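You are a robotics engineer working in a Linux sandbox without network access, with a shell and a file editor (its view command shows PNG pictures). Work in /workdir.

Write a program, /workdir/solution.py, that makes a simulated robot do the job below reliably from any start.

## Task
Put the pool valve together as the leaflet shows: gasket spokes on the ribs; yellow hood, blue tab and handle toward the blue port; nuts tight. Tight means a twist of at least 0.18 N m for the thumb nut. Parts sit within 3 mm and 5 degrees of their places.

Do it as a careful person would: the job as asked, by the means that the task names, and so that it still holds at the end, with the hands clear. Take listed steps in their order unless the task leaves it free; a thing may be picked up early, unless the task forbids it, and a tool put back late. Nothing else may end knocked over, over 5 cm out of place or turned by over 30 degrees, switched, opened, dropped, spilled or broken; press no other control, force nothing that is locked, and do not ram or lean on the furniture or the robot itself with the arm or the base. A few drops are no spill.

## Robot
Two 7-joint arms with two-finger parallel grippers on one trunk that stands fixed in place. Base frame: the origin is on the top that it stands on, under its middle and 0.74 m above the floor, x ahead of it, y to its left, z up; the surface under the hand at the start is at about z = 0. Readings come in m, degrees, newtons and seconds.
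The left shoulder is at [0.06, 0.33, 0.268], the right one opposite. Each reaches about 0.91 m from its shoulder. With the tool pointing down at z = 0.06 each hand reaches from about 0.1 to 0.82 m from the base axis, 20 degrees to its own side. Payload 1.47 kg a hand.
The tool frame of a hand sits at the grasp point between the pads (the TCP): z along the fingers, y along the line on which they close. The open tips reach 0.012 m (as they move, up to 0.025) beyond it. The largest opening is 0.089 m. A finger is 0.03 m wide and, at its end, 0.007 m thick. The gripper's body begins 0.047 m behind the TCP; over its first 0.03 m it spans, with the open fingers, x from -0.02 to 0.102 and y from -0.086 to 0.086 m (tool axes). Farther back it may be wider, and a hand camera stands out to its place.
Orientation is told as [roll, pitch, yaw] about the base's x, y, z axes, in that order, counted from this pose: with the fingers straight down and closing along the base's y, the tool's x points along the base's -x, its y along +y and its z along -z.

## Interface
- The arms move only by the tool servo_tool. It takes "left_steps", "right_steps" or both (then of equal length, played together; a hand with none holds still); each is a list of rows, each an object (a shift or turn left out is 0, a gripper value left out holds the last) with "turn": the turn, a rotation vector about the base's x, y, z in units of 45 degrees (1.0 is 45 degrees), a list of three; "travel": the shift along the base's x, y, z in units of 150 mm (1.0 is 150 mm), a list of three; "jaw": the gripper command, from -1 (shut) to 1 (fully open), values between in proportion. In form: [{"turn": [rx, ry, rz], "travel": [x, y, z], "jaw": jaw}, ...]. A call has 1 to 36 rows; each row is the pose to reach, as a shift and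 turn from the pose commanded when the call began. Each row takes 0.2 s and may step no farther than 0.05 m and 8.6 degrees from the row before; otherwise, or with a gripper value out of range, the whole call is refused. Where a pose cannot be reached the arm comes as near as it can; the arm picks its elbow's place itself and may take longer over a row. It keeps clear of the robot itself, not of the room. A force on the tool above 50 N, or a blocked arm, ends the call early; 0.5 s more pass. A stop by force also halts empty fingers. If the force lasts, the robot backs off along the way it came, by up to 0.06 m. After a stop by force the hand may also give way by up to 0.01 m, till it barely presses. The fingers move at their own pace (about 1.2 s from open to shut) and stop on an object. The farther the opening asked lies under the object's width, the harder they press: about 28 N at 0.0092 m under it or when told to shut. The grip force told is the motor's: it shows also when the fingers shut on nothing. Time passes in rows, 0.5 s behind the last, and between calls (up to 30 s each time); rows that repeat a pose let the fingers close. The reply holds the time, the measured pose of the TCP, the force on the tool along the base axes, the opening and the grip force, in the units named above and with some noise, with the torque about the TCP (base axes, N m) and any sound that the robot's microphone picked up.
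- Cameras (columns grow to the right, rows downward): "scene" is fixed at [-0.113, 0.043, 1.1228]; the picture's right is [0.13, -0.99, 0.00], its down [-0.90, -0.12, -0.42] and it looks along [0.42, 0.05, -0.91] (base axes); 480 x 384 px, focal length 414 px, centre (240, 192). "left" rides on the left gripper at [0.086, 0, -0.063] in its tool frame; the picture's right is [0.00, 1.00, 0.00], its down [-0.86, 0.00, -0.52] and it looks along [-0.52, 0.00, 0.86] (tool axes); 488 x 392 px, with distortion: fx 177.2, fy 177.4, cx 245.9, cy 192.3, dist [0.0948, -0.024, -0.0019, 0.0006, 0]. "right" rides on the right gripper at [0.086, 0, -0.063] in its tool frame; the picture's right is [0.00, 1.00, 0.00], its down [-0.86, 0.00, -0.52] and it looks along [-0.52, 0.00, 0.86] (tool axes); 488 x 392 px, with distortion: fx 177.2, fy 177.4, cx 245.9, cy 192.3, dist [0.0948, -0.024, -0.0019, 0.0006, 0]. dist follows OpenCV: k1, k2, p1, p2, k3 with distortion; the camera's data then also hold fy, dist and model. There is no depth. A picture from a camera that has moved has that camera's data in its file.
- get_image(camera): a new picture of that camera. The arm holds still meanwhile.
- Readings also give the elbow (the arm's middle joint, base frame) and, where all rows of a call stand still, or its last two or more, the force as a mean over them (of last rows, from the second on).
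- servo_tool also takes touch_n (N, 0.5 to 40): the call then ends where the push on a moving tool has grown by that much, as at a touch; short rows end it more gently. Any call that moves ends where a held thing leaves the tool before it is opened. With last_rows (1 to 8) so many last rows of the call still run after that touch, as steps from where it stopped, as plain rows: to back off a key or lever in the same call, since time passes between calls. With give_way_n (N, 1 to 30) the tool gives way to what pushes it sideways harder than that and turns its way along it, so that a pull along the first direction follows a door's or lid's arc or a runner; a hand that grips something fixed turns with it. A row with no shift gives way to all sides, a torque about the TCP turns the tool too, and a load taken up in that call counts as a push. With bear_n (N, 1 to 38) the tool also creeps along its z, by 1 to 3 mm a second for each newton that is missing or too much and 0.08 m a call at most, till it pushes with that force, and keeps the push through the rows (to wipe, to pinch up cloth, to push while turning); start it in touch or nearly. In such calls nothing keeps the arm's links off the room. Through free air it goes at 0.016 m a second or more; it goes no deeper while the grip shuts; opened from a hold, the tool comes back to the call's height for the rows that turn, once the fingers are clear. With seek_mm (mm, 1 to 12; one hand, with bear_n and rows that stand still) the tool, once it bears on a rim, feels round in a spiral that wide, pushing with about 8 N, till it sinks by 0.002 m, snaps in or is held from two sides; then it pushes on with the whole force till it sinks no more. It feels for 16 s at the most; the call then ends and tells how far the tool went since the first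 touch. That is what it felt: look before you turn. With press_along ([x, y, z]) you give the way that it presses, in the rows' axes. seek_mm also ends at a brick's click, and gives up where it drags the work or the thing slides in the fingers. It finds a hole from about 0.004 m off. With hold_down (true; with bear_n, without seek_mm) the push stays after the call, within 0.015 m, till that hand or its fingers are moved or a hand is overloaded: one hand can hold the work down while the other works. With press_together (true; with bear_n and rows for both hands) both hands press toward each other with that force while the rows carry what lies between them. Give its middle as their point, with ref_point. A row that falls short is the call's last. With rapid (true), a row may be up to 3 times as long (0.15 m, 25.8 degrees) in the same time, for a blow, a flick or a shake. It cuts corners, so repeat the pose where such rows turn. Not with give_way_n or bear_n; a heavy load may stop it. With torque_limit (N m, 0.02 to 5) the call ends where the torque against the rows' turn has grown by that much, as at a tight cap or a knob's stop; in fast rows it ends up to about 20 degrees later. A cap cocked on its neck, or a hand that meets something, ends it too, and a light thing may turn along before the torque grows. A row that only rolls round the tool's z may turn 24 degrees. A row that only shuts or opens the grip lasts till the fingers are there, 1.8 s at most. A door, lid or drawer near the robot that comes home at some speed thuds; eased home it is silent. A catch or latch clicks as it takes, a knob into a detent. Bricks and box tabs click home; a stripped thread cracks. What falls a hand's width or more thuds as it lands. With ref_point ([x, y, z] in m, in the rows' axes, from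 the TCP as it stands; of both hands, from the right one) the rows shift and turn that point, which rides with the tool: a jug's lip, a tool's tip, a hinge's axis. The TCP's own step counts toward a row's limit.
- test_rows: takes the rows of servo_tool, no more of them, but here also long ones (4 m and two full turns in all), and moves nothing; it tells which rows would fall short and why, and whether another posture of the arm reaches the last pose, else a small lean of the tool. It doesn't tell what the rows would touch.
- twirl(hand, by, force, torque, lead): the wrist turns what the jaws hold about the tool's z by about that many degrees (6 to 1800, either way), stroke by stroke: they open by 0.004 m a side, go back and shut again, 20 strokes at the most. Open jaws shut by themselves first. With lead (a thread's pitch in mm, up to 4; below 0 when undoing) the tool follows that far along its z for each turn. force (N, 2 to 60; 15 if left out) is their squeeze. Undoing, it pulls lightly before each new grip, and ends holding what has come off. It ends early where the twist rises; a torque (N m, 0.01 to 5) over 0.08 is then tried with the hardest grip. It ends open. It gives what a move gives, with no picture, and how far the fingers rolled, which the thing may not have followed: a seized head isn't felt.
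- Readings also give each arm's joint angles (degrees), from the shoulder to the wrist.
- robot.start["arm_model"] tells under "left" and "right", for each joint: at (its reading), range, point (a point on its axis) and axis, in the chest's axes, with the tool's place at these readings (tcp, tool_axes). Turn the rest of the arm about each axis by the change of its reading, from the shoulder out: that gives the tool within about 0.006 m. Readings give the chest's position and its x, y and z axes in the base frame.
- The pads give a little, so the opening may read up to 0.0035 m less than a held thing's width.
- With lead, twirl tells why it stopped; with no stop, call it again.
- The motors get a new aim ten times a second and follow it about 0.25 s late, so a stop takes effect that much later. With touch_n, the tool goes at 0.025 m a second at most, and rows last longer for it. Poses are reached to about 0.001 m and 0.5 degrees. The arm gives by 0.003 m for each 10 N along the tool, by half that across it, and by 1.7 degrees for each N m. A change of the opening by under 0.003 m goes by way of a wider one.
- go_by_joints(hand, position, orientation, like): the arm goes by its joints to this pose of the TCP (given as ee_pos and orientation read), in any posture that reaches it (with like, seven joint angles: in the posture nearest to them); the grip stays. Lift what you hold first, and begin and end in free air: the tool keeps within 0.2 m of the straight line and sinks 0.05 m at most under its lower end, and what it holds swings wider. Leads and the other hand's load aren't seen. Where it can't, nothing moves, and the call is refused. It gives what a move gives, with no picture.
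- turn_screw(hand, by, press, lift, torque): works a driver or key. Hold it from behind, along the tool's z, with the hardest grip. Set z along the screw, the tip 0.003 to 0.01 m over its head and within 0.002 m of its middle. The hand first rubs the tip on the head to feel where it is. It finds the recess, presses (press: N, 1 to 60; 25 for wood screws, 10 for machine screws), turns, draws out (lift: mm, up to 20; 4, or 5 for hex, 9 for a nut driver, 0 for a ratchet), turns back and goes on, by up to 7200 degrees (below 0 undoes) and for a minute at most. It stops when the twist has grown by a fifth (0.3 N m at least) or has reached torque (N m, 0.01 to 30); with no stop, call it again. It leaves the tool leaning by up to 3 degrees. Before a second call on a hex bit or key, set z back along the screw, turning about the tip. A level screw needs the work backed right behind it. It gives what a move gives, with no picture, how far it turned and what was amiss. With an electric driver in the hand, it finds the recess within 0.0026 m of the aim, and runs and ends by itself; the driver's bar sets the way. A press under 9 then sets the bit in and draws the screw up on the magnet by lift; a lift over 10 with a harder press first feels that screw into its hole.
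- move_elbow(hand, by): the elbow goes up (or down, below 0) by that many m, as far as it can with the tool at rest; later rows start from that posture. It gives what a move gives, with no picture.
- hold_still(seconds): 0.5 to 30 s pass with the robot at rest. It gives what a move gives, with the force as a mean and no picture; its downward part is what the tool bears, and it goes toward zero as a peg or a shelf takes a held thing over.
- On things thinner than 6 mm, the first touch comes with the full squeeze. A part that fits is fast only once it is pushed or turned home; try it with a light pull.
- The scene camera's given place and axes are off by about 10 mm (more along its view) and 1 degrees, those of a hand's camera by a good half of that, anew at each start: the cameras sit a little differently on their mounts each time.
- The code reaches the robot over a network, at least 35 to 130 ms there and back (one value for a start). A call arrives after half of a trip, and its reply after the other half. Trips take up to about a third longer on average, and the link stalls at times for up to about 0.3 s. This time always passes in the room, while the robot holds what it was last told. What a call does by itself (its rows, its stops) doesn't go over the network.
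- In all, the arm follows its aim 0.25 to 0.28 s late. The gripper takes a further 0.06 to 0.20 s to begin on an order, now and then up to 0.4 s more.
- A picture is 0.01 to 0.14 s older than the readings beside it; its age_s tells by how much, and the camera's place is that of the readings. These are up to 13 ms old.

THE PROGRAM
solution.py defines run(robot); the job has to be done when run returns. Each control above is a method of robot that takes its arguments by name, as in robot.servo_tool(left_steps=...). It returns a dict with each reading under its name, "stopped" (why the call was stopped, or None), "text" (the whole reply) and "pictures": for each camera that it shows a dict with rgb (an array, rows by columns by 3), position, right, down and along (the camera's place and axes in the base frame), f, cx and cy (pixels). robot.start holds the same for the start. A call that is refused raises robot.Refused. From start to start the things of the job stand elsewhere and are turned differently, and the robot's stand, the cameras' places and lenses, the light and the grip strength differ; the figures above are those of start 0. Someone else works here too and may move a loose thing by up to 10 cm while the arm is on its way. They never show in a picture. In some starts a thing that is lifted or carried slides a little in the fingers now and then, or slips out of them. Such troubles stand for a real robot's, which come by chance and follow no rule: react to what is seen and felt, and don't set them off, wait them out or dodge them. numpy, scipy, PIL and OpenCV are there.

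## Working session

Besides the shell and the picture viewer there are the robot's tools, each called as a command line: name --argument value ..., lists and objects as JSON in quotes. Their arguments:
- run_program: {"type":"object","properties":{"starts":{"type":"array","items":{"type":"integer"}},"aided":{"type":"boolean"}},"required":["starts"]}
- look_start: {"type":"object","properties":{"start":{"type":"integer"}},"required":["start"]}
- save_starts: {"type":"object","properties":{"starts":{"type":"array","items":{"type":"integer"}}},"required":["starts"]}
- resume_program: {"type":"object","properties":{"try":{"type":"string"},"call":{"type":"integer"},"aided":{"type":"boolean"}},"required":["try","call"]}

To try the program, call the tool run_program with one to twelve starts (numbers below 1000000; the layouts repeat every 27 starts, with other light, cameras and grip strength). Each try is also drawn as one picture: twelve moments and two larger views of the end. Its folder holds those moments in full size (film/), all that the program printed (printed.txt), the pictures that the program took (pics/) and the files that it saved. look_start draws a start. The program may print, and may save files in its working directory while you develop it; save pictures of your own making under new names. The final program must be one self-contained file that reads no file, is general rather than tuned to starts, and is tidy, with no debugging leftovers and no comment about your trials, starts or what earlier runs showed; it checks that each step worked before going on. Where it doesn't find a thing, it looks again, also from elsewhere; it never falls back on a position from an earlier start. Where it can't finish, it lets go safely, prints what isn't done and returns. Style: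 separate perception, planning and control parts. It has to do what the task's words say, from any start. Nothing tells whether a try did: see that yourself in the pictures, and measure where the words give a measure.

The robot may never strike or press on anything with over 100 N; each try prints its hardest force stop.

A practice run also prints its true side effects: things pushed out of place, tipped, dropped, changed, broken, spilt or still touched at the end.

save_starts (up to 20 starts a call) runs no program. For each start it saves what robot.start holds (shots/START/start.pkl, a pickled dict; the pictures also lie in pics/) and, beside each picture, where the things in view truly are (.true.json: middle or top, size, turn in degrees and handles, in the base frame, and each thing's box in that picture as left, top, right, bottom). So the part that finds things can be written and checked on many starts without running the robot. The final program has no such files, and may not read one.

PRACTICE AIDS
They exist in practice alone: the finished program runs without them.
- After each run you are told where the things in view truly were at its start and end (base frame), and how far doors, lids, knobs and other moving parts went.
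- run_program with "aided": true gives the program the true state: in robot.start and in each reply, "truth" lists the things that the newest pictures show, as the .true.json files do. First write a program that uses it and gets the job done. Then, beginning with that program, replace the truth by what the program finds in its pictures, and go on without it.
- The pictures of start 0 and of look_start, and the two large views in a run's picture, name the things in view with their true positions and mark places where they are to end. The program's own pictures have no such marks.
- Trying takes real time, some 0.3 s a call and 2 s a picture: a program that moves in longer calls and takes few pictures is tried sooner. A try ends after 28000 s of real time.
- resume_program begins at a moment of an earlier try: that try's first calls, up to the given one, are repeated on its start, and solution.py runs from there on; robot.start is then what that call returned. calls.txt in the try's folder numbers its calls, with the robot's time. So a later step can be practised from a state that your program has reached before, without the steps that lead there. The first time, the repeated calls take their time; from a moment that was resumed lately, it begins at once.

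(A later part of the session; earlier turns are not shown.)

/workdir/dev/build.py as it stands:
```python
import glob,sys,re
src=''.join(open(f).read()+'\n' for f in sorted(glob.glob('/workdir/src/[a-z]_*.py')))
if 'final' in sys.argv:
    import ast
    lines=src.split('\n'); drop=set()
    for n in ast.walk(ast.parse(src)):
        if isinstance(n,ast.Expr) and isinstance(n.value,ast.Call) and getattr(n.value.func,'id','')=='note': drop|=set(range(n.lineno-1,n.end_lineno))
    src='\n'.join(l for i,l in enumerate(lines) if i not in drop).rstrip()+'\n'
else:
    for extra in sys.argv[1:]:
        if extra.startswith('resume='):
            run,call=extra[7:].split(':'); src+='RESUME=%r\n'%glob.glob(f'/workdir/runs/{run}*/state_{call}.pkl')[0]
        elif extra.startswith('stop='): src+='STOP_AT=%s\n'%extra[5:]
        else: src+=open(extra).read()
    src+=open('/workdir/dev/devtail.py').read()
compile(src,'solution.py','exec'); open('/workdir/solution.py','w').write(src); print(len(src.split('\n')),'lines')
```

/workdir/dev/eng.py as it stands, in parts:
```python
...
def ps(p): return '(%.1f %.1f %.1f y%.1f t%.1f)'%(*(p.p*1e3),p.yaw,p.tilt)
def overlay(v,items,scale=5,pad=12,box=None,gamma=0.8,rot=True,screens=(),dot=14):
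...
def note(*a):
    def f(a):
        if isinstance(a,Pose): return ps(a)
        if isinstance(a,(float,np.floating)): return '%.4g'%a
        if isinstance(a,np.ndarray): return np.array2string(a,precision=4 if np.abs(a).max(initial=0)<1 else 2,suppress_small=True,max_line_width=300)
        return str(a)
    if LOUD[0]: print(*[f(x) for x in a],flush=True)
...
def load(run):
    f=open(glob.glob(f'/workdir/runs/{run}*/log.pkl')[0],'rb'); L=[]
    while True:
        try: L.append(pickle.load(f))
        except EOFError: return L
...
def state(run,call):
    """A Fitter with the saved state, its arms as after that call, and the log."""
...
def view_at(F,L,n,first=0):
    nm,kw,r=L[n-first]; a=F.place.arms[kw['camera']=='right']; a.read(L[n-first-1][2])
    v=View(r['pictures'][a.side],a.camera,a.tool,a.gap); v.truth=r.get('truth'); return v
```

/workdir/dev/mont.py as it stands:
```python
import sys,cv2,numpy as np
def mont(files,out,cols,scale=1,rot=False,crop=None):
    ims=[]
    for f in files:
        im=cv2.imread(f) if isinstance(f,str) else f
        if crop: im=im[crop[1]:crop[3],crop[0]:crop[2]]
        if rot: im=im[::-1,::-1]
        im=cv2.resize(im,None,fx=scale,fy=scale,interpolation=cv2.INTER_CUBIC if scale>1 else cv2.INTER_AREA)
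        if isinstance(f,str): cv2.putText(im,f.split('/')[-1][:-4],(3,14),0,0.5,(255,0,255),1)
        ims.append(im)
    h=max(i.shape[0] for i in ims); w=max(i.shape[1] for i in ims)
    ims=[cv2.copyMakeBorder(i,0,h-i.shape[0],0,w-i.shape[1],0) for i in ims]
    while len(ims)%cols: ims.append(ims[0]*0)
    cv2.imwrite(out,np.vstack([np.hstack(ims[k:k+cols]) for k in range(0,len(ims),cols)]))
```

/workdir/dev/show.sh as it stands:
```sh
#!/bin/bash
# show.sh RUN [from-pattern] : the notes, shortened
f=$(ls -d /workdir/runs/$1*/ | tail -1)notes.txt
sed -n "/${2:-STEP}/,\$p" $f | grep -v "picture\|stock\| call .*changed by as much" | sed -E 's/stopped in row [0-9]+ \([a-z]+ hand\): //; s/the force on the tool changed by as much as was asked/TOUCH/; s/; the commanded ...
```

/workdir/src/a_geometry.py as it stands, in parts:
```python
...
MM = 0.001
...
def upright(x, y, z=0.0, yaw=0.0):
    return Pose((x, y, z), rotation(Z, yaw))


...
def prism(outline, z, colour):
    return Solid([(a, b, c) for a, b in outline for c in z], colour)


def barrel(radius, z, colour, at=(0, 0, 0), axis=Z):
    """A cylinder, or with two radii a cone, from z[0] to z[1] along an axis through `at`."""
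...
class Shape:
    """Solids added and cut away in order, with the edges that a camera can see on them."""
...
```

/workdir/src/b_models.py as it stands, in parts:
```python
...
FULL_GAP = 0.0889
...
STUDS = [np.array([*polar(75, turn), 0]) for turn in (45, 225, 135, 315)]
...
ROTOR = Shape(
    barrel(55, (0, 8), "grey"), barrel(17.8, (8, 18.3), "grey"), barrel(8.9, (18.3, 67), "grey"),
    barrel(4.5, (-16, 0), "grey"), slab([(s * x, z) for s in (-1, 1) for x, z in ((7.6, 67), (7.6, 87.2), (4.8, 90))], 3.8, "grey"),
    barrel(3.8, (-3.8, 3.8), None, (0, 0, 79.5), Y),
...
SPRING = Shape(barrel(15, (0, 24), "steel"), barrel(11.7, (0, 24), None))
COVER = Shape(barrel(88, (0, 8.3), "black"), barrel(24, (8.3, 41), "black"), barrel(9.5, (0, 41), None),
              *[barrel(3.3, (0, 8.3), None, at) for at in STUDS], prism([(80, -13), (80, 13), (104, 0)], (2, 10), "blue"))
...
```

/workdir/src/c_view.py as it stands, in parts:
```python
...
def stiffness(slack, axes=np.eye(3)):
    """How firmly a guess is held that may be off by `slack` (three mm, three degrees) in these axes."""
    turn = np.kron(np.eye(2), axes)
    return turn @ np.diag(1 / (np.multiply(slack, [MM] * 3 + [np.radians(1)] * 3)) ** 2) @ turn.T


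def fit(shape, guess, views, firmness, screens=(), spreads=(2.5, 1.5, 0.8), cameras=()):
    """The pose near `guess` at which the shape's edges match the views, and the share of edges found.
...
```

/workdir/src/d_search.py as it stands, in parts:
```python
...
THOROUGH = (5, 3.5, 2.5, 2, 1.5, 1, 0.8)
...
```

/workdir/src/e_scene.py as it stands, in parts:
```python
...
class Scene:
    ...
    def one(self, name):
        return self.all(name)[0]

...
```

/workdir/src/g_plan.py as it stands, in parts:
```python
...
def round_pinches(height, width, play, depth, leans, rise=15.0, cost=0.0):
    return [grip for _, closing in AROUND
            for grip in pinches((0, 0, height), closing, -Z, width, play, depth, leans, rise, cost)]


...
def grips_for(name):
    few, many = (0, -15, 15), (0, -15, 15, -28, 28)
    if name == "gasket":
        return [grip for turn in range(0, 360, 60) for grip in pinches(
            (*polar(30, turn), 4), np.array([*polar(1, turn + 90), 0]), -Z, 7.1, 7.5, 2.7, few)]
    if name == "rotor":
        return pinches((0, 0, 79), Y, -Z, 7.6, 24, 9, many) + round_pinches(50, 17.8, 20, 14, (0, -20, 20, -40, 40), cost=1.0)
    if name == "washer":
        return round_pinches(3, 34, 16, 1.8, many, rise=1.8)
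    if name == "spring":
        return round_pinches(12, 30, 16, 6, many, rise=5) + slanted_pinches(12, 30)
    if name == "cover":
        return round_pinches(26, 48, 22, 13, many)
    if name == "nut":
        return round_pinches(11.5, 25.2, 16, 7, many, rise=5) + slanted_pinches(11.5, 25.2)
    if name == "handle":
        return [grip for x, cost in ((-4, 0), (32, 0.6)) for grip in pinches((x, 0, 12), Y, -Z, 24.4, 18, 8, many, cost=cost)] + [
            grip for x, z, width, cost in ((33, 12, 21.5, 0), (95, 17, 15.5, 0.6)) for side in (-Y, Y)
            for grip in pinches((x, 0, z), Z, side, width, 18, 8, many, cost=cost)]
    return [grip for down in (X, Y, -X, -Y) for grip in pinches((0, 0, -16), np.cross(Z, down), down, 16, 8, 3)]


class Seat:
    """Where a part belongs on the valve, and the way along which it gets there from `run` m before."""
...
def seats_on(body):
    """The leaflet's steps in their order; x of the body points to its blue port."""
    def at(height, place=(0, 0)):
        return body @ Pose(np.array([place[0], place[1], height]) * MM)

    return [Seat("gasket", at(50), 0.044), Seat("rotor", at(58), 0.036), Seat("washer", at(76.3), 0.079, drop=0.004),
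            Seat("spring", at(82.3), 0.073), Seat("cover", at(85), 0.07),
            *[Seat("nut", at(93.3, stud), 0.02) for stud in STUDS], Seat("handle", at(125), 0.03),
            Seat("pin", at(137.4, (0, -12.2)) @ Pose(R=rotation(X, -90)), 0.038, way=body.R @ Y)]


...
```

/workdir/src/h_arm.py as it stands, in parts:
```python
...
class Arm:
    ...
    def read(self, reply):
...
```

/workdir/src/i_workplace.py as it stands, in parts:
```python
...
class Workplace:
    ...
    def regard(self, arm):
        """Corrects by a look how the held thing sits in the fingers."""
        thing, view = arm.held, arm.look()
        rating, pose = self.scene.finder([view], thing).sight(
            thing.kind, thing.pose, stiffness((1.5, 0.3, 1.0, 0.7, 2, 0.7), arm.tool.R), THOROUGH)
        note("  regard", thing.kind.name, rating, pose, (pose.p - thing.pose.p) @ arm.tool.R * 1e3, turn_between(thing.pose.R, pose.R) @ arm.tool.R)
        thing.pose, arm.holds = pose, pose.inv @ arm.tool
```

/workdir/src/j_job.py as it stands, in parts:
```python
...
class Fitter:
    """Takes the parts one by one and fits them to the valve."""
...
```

```bash
cd /workdir && ls pics | head -80; cat > dev/t7.py <<'E'
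from eng import *
F,L=state('011',149)
COV=Shape(barrel(88, (0, 8.3), "black"), barrel(26, (8.3, 41), "black"), barrel(9.5, (0, 41), None),
              *[barrel(3.3, (0, 8.3), None, at) for at in STUDS], prism([(80, -13), (80, 13), (104, 0)], (2, 10), "blue"))
V=[view_at(F,L,n,74) for n in (154,158)]
th=F.scene.one('cover')
p,s=fit(COV,upright(0.2387,-0.1595,0,109.8),V,stiffness((8,8,8,8,8,15)),(),THOROUGH)
print(ps(p),s)
cv2.imwrite('/tmp/a.png',np.hstack([cv2.resize(overlay(v,[(COV,p)],scale=800,gamma=0.55),(800,800)) for v in V]))
E
python3 dev/t7.py
```

```text
(238.4 -160.0 -1.5 y109.8 t0.1) 0.5525104501507866
```

View /tmp/a.png

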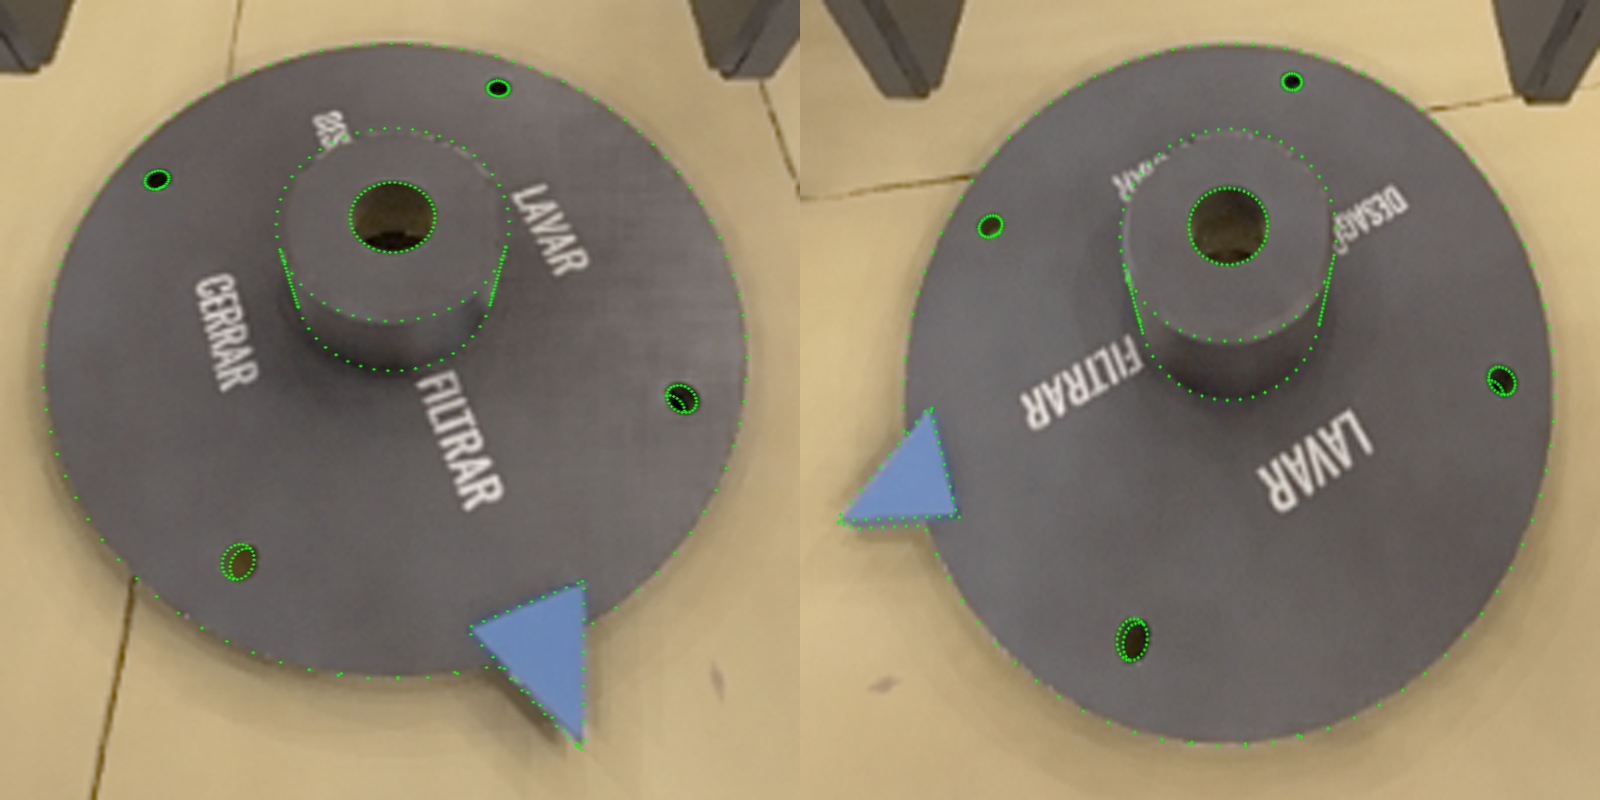

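```bash
cd /workdir && python3 - <<'E'
import re
def sub(f,a,b):
    s=open(f).read(); assert a in s,(f,a); open(f,'w').write(s.replace(a,b))
sub('src/b_models.py','barrel(24, (8.3, 41), "black")','barrel(26, (8, 40.5), "black")')
sub('src/b_models.py','COVER = Shape(barrel(88, (0, 8.3), "black")','COVER = Shape(barrel(87.7, (0, 8), "black")')
sub('src/b_models.py','barrel(55, (0, 8), "grey"), barrel(17.8','barrel(55, (-2, 8), "grey"), barrel(17.8')
sub('src/b_models.py','(-16, 0), "grey")','(-16, -2), "grey")')
sub('src/g_plan.py','round_pinches(26, 48, 22, 13, many)','round_pinches(26, 52, 22, 13, many)')
sub('src/g_plan.py','''Seat("rotor", at(58), 0.036), Seat("washer", at(76.3), 0.079, drop=0.004),
            Seat("spring", at(82.3), 0.073), Seat("cover", at(85), 0.07),
            *[Seat("nut", at(93.3, stud), 0.02) for stud in STUDS], Seat("handle", at(125), 0.03),
            Seat("pin", at(137.4, (0, -12.2))''','''Seat("rotor", at(60), 0.036), Seat("washer", at(78.3), 0.079, drop=0.003),
            Seat("spring", at(84.3), 0.073), Seat("cover", at(85), 0.071),
            *[Seat("nut", at(93, stud), 0.02) for stud in STUDS], Seat("handle", at(127), 0.03),
            Seat("pin", at(139.4, (0, -12.2))''')
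sub('src/i_workplace.py','stiffness((1.5, 0.3, 1.0, 0.7, 2, 0.7), arm.tool.R)','stiffness((0.5, 0.3, 2.0, 0.7, 2, 0.7), arm.tool.R)')
E
python3 dev/build.py resume=011_start0:149 stop=6
```

```text
1625 lines
```

resume_program --try "011_start0" --call 149 --aided true

```text
start 0: the program ran to its end; ended at 492 s after 58 calls; force stops 0; side effects: none; picture: runs/012_start0/film.png
truly, at the start (base frame, m): spoked gasket middle [0.263, 0.294, 0.016], turned -37.0 degrees; thrust washer middle [0.22, 0.024, 0.003], turned 65.0 degrees; valve spring middle [0.468, 0.414, 0.012], turned 89.0 degrees; valve cover middle [0.236, -0.152, 0.021], turned 110.0 degrees; valve handle middle [0.47, 0.216, 0.013], turned -53.0 degrees; handle pin middle [0.429, -0.166, 0.018], turned -118.0 degrees; thumb nut middle [0.409, -0.441, 0.009], turned -94.0 degrees; thumb nut middle [0.525, -0.242, 0.009], turned 28.0 degrees; thumb nut middle [0.442, -0.358, 0.009], turned 146.0 degrees; thumb nut middle [0.291, -0.344, 0.009], turned -170.0 degrees; leaflet middle [0.676, 0.046, 0.133], turned -86.0 degrees; pin holder middle [0.429, -0.166, 0.009], turned -118.0 degrees; handle rest middle [0.48, -0.074, 0.017], turned -90.0 degrees
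truly, at the end (base frame, m): valve rotor middle [0.34, 0.1, 0.097], turned -90.0 degrees; valve cover middle [0.34, 0.091, 0.106], turned -90.0 degrees; valve handle middle [0.47, 0.216, 0.013], turned -53.0 degrees; handle pin middle [0.429, -0.166, 0.018], turned -118.0 degrees; thumb nut middle [0.409, -0.441, 0.009], turned -94.0 degrees; thumb nut middle [0.393, 0.047, 0.101], turned 37.0 degrees; thumb nut middle [0.442, -0.358, 0.009], turned 146.0 degrees; thumb nut middle [0.291, -0.344, 0.009], turned -170.0 degrees; handle rest middle [0.48, -0.074, 0.017], turned -90.0 degrees; pin holder middle [0.429, -0.166, 0.009], turned -118.0 degrees; leaflet middle [0.676, 0.046, 0.133], turned -86.0 degrees; rotor rest middle [0.301, 0.486, 0.011], turned -89.0 degrees; gasket rest middle [0.303, 0.317, 0.006], turned -112.0 degrees
Traceback (most recent call last):
  File "solution.py", line 1595, in run
    try: _run(_Recorder(robot))
         ~~~~^^^^^^^^^^^^^^^^^^
  File "solution.py", line 1547, in run
    Fitter(robot).assemble()
    ~~~~~~~~~~~~~~~~~~~~~~^^
  File "solution.py", line 1543, in assemble
    self.fit_part(seat)
    ~~~~~~~~~~~~~^^^^^^
  File "solution.py", line 1614, in _fit_part_saving
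    if index >= globals().get('STOP_AT', 99): raise SystemError('stop')
                                              ^^^^^^^^^^^^^^^^^^^^^^^^^
SystemError: stop

END clock 492 real 435
```

```bash
cd /workdir && W=500 bash dev/show.sh 012 STEP | head -70
```

```text
 0.0 STEP 4 cover after call 149 
 0.0 choose cover (239.2 -159.1 -0.3 y109.8 t0.2) [(0.6, 'left'), (1.29, 'right')] 
 254.8 travel left (239.0 -159.6 115.1 y89.8 t179.8) [0.0011 0.3277] [69. 18. 2. 114. -1. 49. 161.] [70. 13. -0. 110. -0. 57. 160.] 
 255.9 track cover 0.945 (238.2 -160.0 -0.9 y109.8 t0.3) | err [-0.5 -0.2 -1.7] true y110 t0
 264.7 travel left (238.2 -159.5 104.5 y169.8 t179.7) [0.0009 0.1665] [30. 25. 43. 114. -22. 49. -105.] [70. 18. 0. 115. 0. 46. -120.] 
 265.8 track cover 0.9245 (238.7 -159.9 -1.3 y109.7 t0.3) | err [-0.2 -0.2 -2.1] true y110 t0
 265.8 close cover 0.9301 (238.4 -160.0 -1.0 y109.8 t0.2) | err [-0.4 -0.3 -1.8] true y110 t0
 272.6 settled [0.0001 0.0001 -0.0005] [0.0161 -0.03 -0.1749] 
 273.7 at grip [-0.2126 -0.398 -0.4117] 
 275.6 clasp cover 0.0519 0.052 [-0.08 0.35 0.6 ] 
 282.7 travel left (340.2 99.9 215.2 y-30.1 t180.0) [0.0009 0.1872] [4. -24. 32. 139. 14. 62. -3.] [39. -20. -0. 139. 0. 61. 9.] 
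 283.8 regard cover 0.831 (340.8 98.6 180.5 y-90.3 t0.2) [0.3446 -0.116 0.3017] [-0.1628 -0.0489 0.2643] | err [0.8 -0.5 -2.2] true y-90 t0
 287.9 settled [-0.0002 0.0002 -0.0004] [-0.0969 0.0803 0.1671] 
 291.9 insert -0.000644 [-0.5313 -0.4706 -0.644 ] [0. 0.8 -3.1] TOUCH 
 297.0 INSPECT cover 0.9499 (339.7 99.7 83.5 y-90.0 t0.4) [0.0011 0.3903] | err [-0.2 0.5 -2.3] true y-90 t0
 297.0 STEP 5 nut after call 178 
 297.0 choose nut (525.0 -241.4 0.8 y-0.0 t3.9) [(1.73, 'left'), (0.44, 'right')] | err [82.5 116.4 0.2] true y146 t0
 300.9 travel left (185.1 546.5 300.0 y60.0 t175.0) [0.0009 0.2 ] [-46. -52. -10. 146. -8. 80. 9.] [-60. -51. -0. 146. -0. 80. -0.] 
 303.2 travel right (518.2 -244.2 110.0 y-65.0 t176.1) [0.0018 0.3044] [-16. 7. 27. 131. -4. 39. 79.] [10. 7. 0. 131. 1. 38. 74.] 
 304.3 track nut 0.8442 (524.3 -243.0 1.7 y0.8 t1.9) | err [-0.4 -0.9 1.2] true y28 t0
 307.4 travel right (527.4 -241.9 101.1 y15.0 t178.1) [0.002 0.158] [-21. 15. 33. 123. -12. 46. 4.] [11. 12. -0. 124. -0. 46. -4.] 
 308.5 track nut 0.8358 (526.4 -241.8 2.6 y-3.6 t1.5) | err [1.5 0.4 2.1] true y28 t0
 308.5 close nut 0.8257 (524.2 -242.2 -0.5 y-5.9 t1.9) | err [-0.6 0. -1. ] true y28 t0
 314.9 settled [0. 0.0004 -0.0004] [0.1236 0.2714 -0.0101] 
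 316.0 at grip [-0.3725 0.2256 0.4684] 
 317.4 clasp nut 0.025 0.0252 [0.14 -0.3 0.38] 
 321.3 travel right (392.8 46.6 167.3 y45.0 t179.7) [0.0003 0.4149] [1. 15. 51. 115. -15. 56. 14.] [49. 10. -0. 116. 0. 55. 3.] 
 322.4 regard nut 0.452 (393.4 47.4 137.4 y30.2 t0.1) [0.8984 -0.1032 -0.1722] [0.1777 0.2435 0.0007] | err [0.4 0.4 -0.1] true y59 t2
 326.4 settled [-0.0002 0.0009 0.0004] [-0.0826 -0.0711 0.1632] 
 328.0 insert 0.00628 [-0.37 -0.14 6.28] [0.3 -0.6 0.6] TOUCH 
 390.8 twirl (393.1 47.0 126.1 y-104.7 t179.7) 0.0374 0.01, -0.01]
right_finger_gap: 0.0374
right_gripper_force: 0.0
right_joint angles: [39.5, 13.5, 9.4, 118.0, -2.5, 48.7, 154.9]
right_elbow: [0.146, -0.2468, 0.5404]
chest position: [0.0001, -0.0, 0.268]
chest axes: [[1.0, 0.0, 0.0], [0.0, 1.0, 0.0], [0.0, 0.0, 1.0]]
fingers rolled: 1050.0
strokes: 7 
 451.7 twirl (392.8 46.5 123.2 y-105.0 t178.9) 0.0374 0.01, 0.03]
right_finger_gap: 0.0374
right_gripper_force: 0.1
right_joint angles: [42.7, 12.9, 6.1, 119.5, -1.9, 46.6, 154.9]
right_elbow: [0.1421, -0.2476, 0.5394]
chest position: [0.0001, -0.0, 0.268]
chest axes: [[1.0, 0.0, 0.0], [0.0, 1.0, 0.0], [0.0, 0.0, 1.0]]
fingers rolled: 900.0
strokes: 6 
 487.0 call 203 twirl the twist at the wrist rose to the torque asked for [] 
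 487.0 twirl (393.0 46.8 121.8 y60.1 t179.2) 0.0374 the twist at the wrist rose to the torque asked for 0
right_joint angles: [25.1, 14.5, 24.4, 119.0, -7.9, 47.2, -6.0]
right_elbow: [0.1592, -0.2595, 0.5375]
chest position: [0.0001, -0.0, 0.268]
chest axes: [[1.0, 0.0, 0.0], [0.0, 1.0, 0.0], [0.0, 0.0, 1.0]]
fingers rolled: 248.0
strokes: 4
stopped: the twist at the wrist rose to the torque asked for 
 491.9 INSPECT nut 0.8114 (394.0 48.0 95.4 y-89.8 t2.6) [0. 2.61] | err [0.9 1.3 2.9] true y37 t0
Traceback (most recent call last):
 File "solution.py", line 1595, in run
 try: _run(_Recorder(robot))
 ~~~~^^^^^^^^^^^^^^^^^^
 File "solution.py", line 1547, in run
 Fitter(robot).assemble()
 ~~~~~~~~~~~~~~~~~~~~~~^^
 File "solution.py", line 1543, in assemble
 self.fit_part(seat)
 ~~~~~~~~~~~~~^^^^^^
 File "solution.py", line 1614, in _fit_part_saving
 if index >= globals().get('STOP_AT', 99): raise SystemError('stop')
```

```bash
cd /workdir && cat > dev/t8.py <<'E'
from eng import *
L=load('012')
for i,(n,kw,r) in enumerate(L):
    if n=='twirl':
        print(i,kw); print({k:v for k,v in r.items() if k not in('pictures','text','truth') and not k.startswith('left') and not k.startswith('chest')})
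        print(r['text'][:200])
E
python3 dev/t8.py; tail -14 runs/012_start0/calls.txt; ls runs/012_start0 runs/012_start0/pics | tail -30
```

```text
52 {'hand': 'right', 'by': 1800, 'force': 15, 'torque': 0.26, 'lead': 1.0}
{'stopped': None, 'clock': 390.8, 'right_ee_pos': [0.3931, 0.047, 0.1261], 'right_orientation': [0.3, -0.1, 75.3], 'right_contact_force': [0.3, 0.2, -0.6], 'right_mean force': [-0.08, -0.24, 0.09], 'right_torque': [0.03, -0.01, -0.01], 'right_finger_gap': 0.0374, 'right_gripper_force': 0.0, 'right_joint angles': [39.5, 13.5, 9.4, 118.0, -2.5, 48.7, 154.9], 'right_elbow': [0.146, -0.2468, 0.5404], 'fingers rolled': 1050.0, 'strokes': 7}
clock: 390.8
left_ee_pos: [0.1852, 0.5474, 0.2995]
left_orientation: [0.0, 5.0, -120.2]
left_contact_force: [-0.6, 0.1, -0.5]
left_mean force: [0.03, -0.06, 0.07]
left_torque: [0.0, 0.0, 0.01]
left_fi
53 {'hand': 'right', 'by': 1800, 'force': 15, 'torque': 0.26, 'lead': 1.0}
{'stopped': None, 'clock': 451.7, 'right_ee_pos': [0.3928, 0.0465, 0.1232], 'right_orientation': [-0.5, -1.0, 75.0], 'right_contact_force': [0.2, 0.3, 0.1], 'right_mean force': [-0.2, 0.08, 0.12], 'right_torque': [0.03, 0.01, 0.03], 'right_finger_gap': 0.0374, 'right_gripper_force': 0.1, 'right_joint angles': [42.7, 12.9, 6.1, 119.5, -1.9, 46.6, 154.9], 'right_elbow': [0.1421, -0.2476, 0.5394], 'fingers rolled': 900.0, 'strokes': 6}
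clock: 451.7
left_ee_pos: [0.1852, 0.5474, 0.2995]
left_orientation: [0.0, 5.0, -120.2]
left_contact_force: [0.5, -0.1, 0.3]
left_mean force: [0.07, 0.09, -0.17]
left_torque: [-0.02, 0.01, -0.01]
left
54 {'hand': 'right', 'by': 1800, 'force': 15, 'torque': 0.26, 'lead': 1.0}
{'stopped': 'the twist at the wrist rose to the torque asked for', 'clock': 487.0, 'right_ee_pos': [0.393, 0.0468, 0.1218], 'right_orientation': [0.0, 0.8, -119.9], 'right_contact_force': [-0.3, 0.4, -0.5], 'right_mean force': [-0.04, 0.11, 0.19], 'right_torque': [-0.01, 0.04, 0.01], 'right_finger_gap': 0.0374, 'right_gripper_force': 0.0, 'right_joint angles': [25.1, 14.5, 24.4, 119.0, -7.9, 47.2, -6.0], 'right_elbow': [0.1592, -0.2595, 0.5375], 'fingers rolled': 248.0, 'strokes': 4}
clock: 487.0
left_ee_pos: [0.1852, 0.5474, 0.2995]
left_orientation: [0.0, 5.0, -120.2]
left_contact_force: [0.2, -0.9, 0.5]
left_mean force: [0.09, 0.3, 0.17]
left_torque: [0.03, 0.03, 0.03]
left_fin
194 322.4 s hold_still
195 322.5 s get_image
196 324.0 s servo_tool
197 324.8 s servo_tool
198 325.6 s servo_tool
199 326.4 s servo_tool
200 328.0 s servo_tool
201 390.8 s twirl
202 451.7 s twirl
203 487.0 s twirl
204 488.6 s servo_tool
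205 490.8 s servo_tool
206 491.9 s hold_still
207 492.0 s get_image
calls.txt
film
film.png
log.pkl
notes.txt
pics
printed.txt
solution.py
state_149.pkl
state_178.pkl

runs/012_start0/pics:
180_left.json
180_left.png
185_left.json
185_left.png
190_left.json
190_left.png
201_left.json
201_left.png
212_left.json
212_left.png
216_right.json
216_right.png
220_right.json
220_right.png
230_right.json
230_right.png
246_right.json
246_right.png
```

```bash
cd /workdir && cat > dev/x1.py <<'E'

def _exp(self):
    arm=self.place.arms[1]; R=self.robot
    def show(tag,r): 
        arm.read(r); note(tag,arm.tool,arm.gap,r['right_gripper_force'],arm.force,arm.torque,arm.joints.round(),arm.stopped)
    jaw=lambda g: 2*g/FULL_GAP-1
    def roll(by,j,lead=1.0,step=23.5,**o):
        n=int(np.ceil(abs(by)/step)); z=arm.tool.R[:,2]
        return R.servo_tool(right_steps=[dict(turn=(z*by*i/n/45).tolist(),travel=(z*lead*MM*by*i/n/360/0.15).tolist(),jaw=j) for i in range(1,n+1)],**o)
    light,wide=jaw(0.025-0.0035),jaw(0.033)
    show('light',R.servo_tool(right_steps=[dict(jaw=light)]))
    for k in range(9):
        show('fwd',roll(160-arm.joints[6],light,torque_limit=0.1))
        if arm.stopped: break
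        show('open',R.servo_tool(right_steps=[dict(jaw=wide)]))
        show('back',roll(-160-arm.joints[6],wide,0))
        show('shut',R.servo_tool(right_steps=[dict(jaw=light)]))
    show('open',R.servo_tool(right_steps=[dict(jaw=wide)]))
    show('back',roll(-60,wide,0))
    show('shut',R.servo_tool(right_steps=[dict(jaw=-1)]))
    for k in range(30):
        show('slow',roll(2,-1,step=2))
        if abs(arm.torque[2])>0.3: break
    show('open',R.servo_tool(right_steps=[dict(jaw=wide)]))
    r=R.twirl(hand='right',by=90,force=15,torque=0.26,lead=1.0); show('twirl',r); note(r['fingers rolled'],r['strokes'])
Fitter.assemble=_exp
E
python3 dev/build.py resume=012_start0:178 dev/x1.py
```

```text
1650 lines
```

resume_program --try "012_start0" --call 200

```text
start 0: the program ran to its end; ended at 423 s after 49 calls; force stops 0; side effects: none; picture: runs/013_start0/film.png
truly, at the start (base frame, m): spoked gasket middle [0.263, 0.294, 0.016], turned -37.0 degrees; thrust washer middle [0.22, 0.024, 0.003], turned 65.0 degrees; valve spring middle [0.468, 0.414, 0.012], turned 89.0 degrees; valve cover middle [0.236, -0.152, 0.021], turned 110.0 degrees; valve handle middle [0.47, 0.216, 0.013], turned -53.0 degrees; handle pin middle [0.429, -0.166, 0.018], turned -118.0 degrees; thumb nut middle [0.409, -0.441, 0.009], turned -94.0 degrees; thumb nut middle [0.525, -0.242, 0.009], turned 28.0 degrees; thumb nut middle [0.442, -0.358, 0.009], turned 146.0 degrees; thumb nut middle [0.291, -0.344, 0.009], turned -170.0 degrees; leaflet middle [0.676, 0.046, 0.133], turned -86.0 degrees; pin holder middle [0.429, -0.166, 0.009], turned -118.0 degrees; handle rest middle [0.48, -0.074, 0.017], turned -90.0 degrees
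truly, at the end (base frame, m): spoked gasket middle [0.339, 0.099, 0.054], turned -90.0 degrees; valve rotor middle [0.34, 0.1, 0.097], turned -90.0 degrees; thrust washer middle [0.341, 0.1, 0.081], turned -54.0 degrees; valve spring middle [0.341, 0.099, 0.096], turned 30.0 degrees; valve cover middle [0.34, 0.091, 0.106], turned -90.0 degrees; valve handle middle [0.47, 0.216, 0.013], turned -53.0 degrees; handle pin middle [0.429, -0.166, 0.018], turned -118.0 degrees; thumb nut middle [0.409, -0.441, 0.009], turned -94.0 degrees; thumb nut middle [0.393, 0.047, 0.101], turned 39.0 degrees; thumb nut middle [0.442, -0.358, 0.009], turned 146.0 degrees; thumb nut middle [0.291, -0.344, 0.009], turned -170.0 degrees; handle rest middle [0.48, -0.074, 0.017], turned -90.0 degrees; pin holder middle [0.429, -0.166, 0.009], turned -118.0 degrees; leaflet middle [0.676, 0.046, 0.133], turned -86.0 degrees; gasket rest middle [0.303, 0.317, 0.006], turned -112.0 degrees; rotor rest middle [0.301, 0.486, 0.011], turned -89.0 degrees
END clock 423 real 158
```

```bash
cd /workdir && cut -c1-250 runs/013_start0/notes.txt | sed -E 's/ +/ /g'
```

```text
 329.4 light (392.5 46.4 128.7 y45.2 t179.9) 0.0238 6.8 [ 0.28 2.21 -0.39] [0.07 0. 0. ] [ 3. 19. 49. 118. -19. 51. 17.] None 
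 331.4 fwd (392.9 46.8 128.7 y-98.2 t179.7) 0.0238 6.9 [ 2.2 3.1 -0.7] [ 0.11 -0.05 0.02] [ 24. 14. 26. 118. -8. 49. 152.] None 
 333.1 open (391.9 45.4 128.4 y-98.2 t179.6) 0.0329 0.2 [ 0.41 0.65 -0.2 ] [0.03 0.03 0.02] [ 24. 14. 26. 118. -8. 49. 153.] None 
 336.6 back (393.1 46.2 129.4 y-144.9 t179.5) 0.0329 0 [ 0. 1. -0.3] [ 0. 0.01 -0.01] [ -18. 40. 77. 115. -46. 63. -135.] None 
 337.6 shut (392.6 46.4 128.3 y-145.5 t179.4) 0.0247 6 [-0.08 1.32 -0.16] [ 0.05 -0.02 0.01] [ -18. 40. 77. 116. -46. 62. -134.] None 
 340.8 fwd (392.9 46.6 127.4 y-80.1 t179.3) 0.0241 5.5 [-0.5 2.3 0.4] [0.02 0.02 0.01] [ 23. 14. 27. 118. -9. 49. 136.] None 
 341.8 open (393.0 46.5 128.5 y-80.0 t179.4) 0.0328 0 [ 0.11 0.32 -0.47] [-0.02 0. -0.03] [ 23. 14. 27. 118. -9. 49. 135.] None 
 345.2 back (392.6 46.2 127.4 y-144.3 t179.3) 0.0328 0.1 [-0.6 0.2 -0.7] [ 0.01 0.05 -0.02] [ -18. 40. 77. 115. -46. 62. -135.] None 
 346.9 shut (392.4 46.5 127.6 y-144.3 t179.3) 0.026 10.7 [-0.04 1.42 0.04] [ 0.04 0.03 -0.01] [ -18. 40. 77. 116. -46. 62. -135.] None 
 350.2 fwd (392.9 46.3 126.4 y-79.9 t179.4) 0.026 11.3 [0. 1.3 0.8] [ 0.07 -0.05 0.02] [ 23. 14. 27. 118. -9. 49. 135.] None 
 351.2 open (392.9 46.2 126.3 y-79.9 t179.4) 0.0324 0.1 [-0.13 0.22 0.34] [0.04 0.01 0.01] [ 23. 14. 27. 118. -9. 49. 135.] None 
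 354.4 back (392.2 46.2 127.2 y-144.2 t179.4) 0.0324 0 [-0.5 0.3 0.1] [-0.03 0.02 0.04] [ -18. 40. 77. 116. -46. 62. -136.] None 
 355.4 shut (392.3 46.5 127.7 y-144.4 t179.5) 0.0246 8.2 [-0.94 0.24 0.86] [ 0.03 0.03 -0.02] [ -18. 40. 77. 115. -46. 62. -136.] None 
 358.6 fwd (393.0 46.6 126.2 y-80.5 t179.3) 0.0241 6.5 [-1.1 3.3 -0.2] [0.11 0.04 0.01] [ 23. 14. 26. 118. -9. 48. 136.] None 
 359.9 open (393.1 45.5 126.2 y-80.0 t179.3) 0.0323 0 [-0.25 0.53 -0.21] [-0.02 0.02 0.02] [ 23. 14. 27. 119. -9. 48. 135.] None 
 363.1 back (392.2 46.9 126.7 y-144.8 t178.9) 0.0323 0 [-0.2 0.4 -0.1] [-0.01 -0.05 -0.04] [ -18. 39. 76. 116. -45. 61. -136.] None 
 364.3 shut (392.3 46.7 126.4 y-145.0 t179.0) 0.0261 10.2 [-0.28 0.35 0.2 ] [ 0.04 -0.02 -0.01] [ -17. 39. 76. 116. -45. 61. -136.] None 
 367.5 fwd (392.4 46.6 124.8 y-80.6 t178.9) 0.0261 10 [-0.3 3.4 0. ] [0.05 0.08 0. ] [ 22. 15. 28. 119. -10. 48. 137.] None 
 369.1 open (392.8 45.4 124.9 y-80.6 t178.8) 0.0326 0 [-0.17 0.58 -0.25] [ 0. -0.04 -0.02] [ 22. 14. 28. 119. -10. 48. 137.] None 
 372.3 back (392.5 46.1 125.8 y-143.6 t178.7) 0.0326 0.1 [-1. 0.9 -0.6] [-0.04 -0.03 -0.01] [ -18. 39. 76. 116. -45. 61. -136.] None 
 373.5 shut (392.7 46.9 125.6 y-143.7 t178.8) 0.0246 8.5 [-0.12 1.39 -0.03] [ 0.04 -0.01 -0.02] [ -18. 39. 76. 116. -45. 61. -136.] None 
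 376.7 fwd (392.6 46.4 124.4 y-80.2 t178.7) 0.024 6.4 [-0.7 4.2 -0.3] [0.06 0.07 0.04] [ 24. 14. 26. 119. -10. 47. 136.] None 
 377.9 open (392.9 45.4 124.3 y-79.8 t178.7) 0.0328 0 [ 0.1 1.3 -0.31] [ 0.02 0.04 -0.04] [ 24. 14. 26. 119. -10. 47. 135.] None 
 381.2 back (393.1 46.2 124.8 y-144.3 t178.6) 0.0328 0 [-0.7 -0.7 0.4] [ 0.01 -0.04 0. ] [ -17. 38. 75. 116. -45. 60. -136.] None 
 383.0 shut (392.5 46.8 124.7 y-144.6 t178.6) 0.0259 10.6 [-0.03 1.96 -0.04] [-0.01 0. 0. ] [ -17. 38. 75. 116. -44. 60. -136.] None 
 386.2 fwd (392.6 46.7 123.3 y-80.8 t178.6) 0.0259 10.4 [-0.1 3. 0.8] [0.09 0.03 0.03] [ 22. 14. 28. 119. -10. 47. 137.] None 
 387.4 open (393.0 45.6 123.3 y-80.4 t178.6) 0.0326 0 [-0.13 0.88 -0.04] [0. 0.02 0. ] [ 22. 14. 28. 120. -10. 47. 137.] None 
 390.6 back (393.1 46.0 124.4 y-143.6 t178.6) 0.0326 0.1 [ 0.3 -0.5 0.3] [-0.02 -0.01 0.01] [ -17. 38. 75. 116. -45. 60. -137.] None 
 391.7 shut (392.4 46.7 124.1 y-143.7 t178.7) 0.0249 8.7 [-0.68 1.61 0.13] [ 0.06 0.03 -0.03] [ -17. 38. 75. 116. -45. 60. -136.] None 
 394.9 call 208 servo_tool stopped in row 13 (right hand): the torque grew by the amount asked; the commanded pose is now the measured one [] 
 394.9 fwd (393.7 45.2 122.2 y-56.8 t178.7) 0.0243 6.7 [ 1.2 -1.1 0.2] [-0.02 0.06 0.05] [ 22. 14. 28. 120. -10. 47. 113.] stopped in row 13 (right hand): the torque grew by the amount asked; the commanded pose is now the measured one 
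 396.2 open (393.6 46.0 122.3 y-56.8 t178.6) 0.0326 0.1 [ 0.22 -0.22 0.17] [-0.02 0. -0.01] [ 22. 15. 28. 119. -10. 47. 113.] None 
 397.4 back (392.7 46.1 122.5 y3.0 t178.4) 0.0326 0 [0.2 0. 0.9] [ 0. 0.04 -0.01] [ 15. 16. 35. 120. -13. 47. 55.] None 
 398.6 shut (392.5 46.6 122.5 y3.1 t178.4) 0.0257 27.9 [0.3 1.37 0.25] [ 0.05 -0.01 0.01] [ 15. 16. 35. 120. -13. 47. 55.] None 
 399.4 slow (392.1 46.6 122.4 y1.1 t178.3) 0.0257 27.6 [0.9 3.1 0.4] [-0.01 -0.06 0.04] [ 15. 15. 35. 120. -13. 47. 57.] None 
 400.2 slow (392.5 46.6 122.4 y-0.8 t178.3) 0.025 27.7 [-2. 4.2 -0.3] [ 0.01 0.02 -0.01] [ 16. 15. 35. 120. -13. 47. 59.] None 
 401.1 slow (392.3 46.6 122.4 y-2.8 t178.3) 0.025 27.8 [-0.4 3.6 0.2] [0.01 0.02 0. ] [ 16. 15. 34. 120. -13. 47. 61.] None 
 401.9 slow (393.0 46.5 122.6 y-5.1 t178.3) 0.0249 28 [-0.8 2.5 -0.3] [ 0.02 0.02 -0.02] [ 16. 15. 34. 120. -13. 47. 63.] None 
 402.7 slow (392.8 46.5 122.6 y-7.1 t178.3) 0.0244 27.4 [-0.4 3.9 -0.4] [-0.02 0. -0.06] [ 16. 15. 34. 120. -13. 47. 65.] None 
 403.6 slow (392.7 46.5 122.6 y-9.1 t178.3) 0.0244 27.2 [-0.4 3.3 0.5] [-0.05 0.02 0. ] [ 17. 15. 34. 120. -13. 47. 67.] None 
 404.4 slow (392.5 46.6 122.6 y-10.7 t178.2) 0.0238 27.7 [ 0.4 3.3 -0.2] [-0.04 -0.03 0.1 ] [ 17. 15. 33. 120. -12. 47. 69.] None 
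 405.2 slow (392.6 46.6 122.6 y-12.5 t178.2) 0.0238 28.1 [-2.9 3.3 0.6] [-0.06 -0.01 0.13] [ 17. 15. 33. 120. -13. 47. 70.] None 
 406.0 slow (392.5 46.5 122.6 y-14.6 t178.1) 0.0238 28 [-0.4 2.8 0.3] [-0.1 0.02 0.18] [ 18. 15. 33. 120. -12. 46. 72.] None 
 406.8 slow (392.3 46.6 122.4 y-16.4 t178.1) 0.0238 28.1 [-0.1 3.7 0.2] [-0.04 -0.02 0.2 ] [ 18. 15. 32. 120. -12. 46. 74.] None 
 407.6 slow (392.3 46.6 122.4 y-18.4 t178.2) 0.0238 27.5 [-1.5 2. 0.6] [-0.01 -0.04 0.22] [ 18. 15. 32. 120. -12. 47. 76.] None 
 408.5 slow (392.3 46.6 122.4 y-20.6 t178.2) 0.0238 28 [-0.9 3.9 0.7] [-0.06 0.02 0.24] [ 19. 15. 32. 120. -12. 47. 78.] None 
 409.3 slow (392.2 46.6 122.3 y-22.5 t178.2) 0.0245 28.1 [-0.2 3.6 -0.2] [-0.01 0.06 0.24] [ 19. 15. 32. 120. -12. 46. 80.] None 
 410.1 slow (392.2 46.7 122.3 y-24.3 t178.2) 0.0245 28.3 [-3.6 2.4 0.1] [ 0. -0.02 0.33] [ 19. 15. 31. 120. -12. 46. 82.] None 
 411.3 open (392.6 46.0 121.9 y-24.9 t178.2) 0.0337 0.1 [-0.52 0.75 0.19] [-0.03 -0.02 0. ] [ 19. 15. 31. 120. -12. 46. 82.] None 
 423.2 call 227 twirl the twist at the wrist rose to the torque asked for [] 
 423.2 twirl (392.9 46.5 122.0 y-28.0 t178.5) 0.0374 0 [0.08 0.17 0.02] [-0.01 0.01 -0.01] [ 20. 15. 30. 119. -12. 47. 85.] the twist at the wrist rose to the torque asked for 
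 423.2 2 2 
 423.2 END real 157.9 cpu 0.1896 
```

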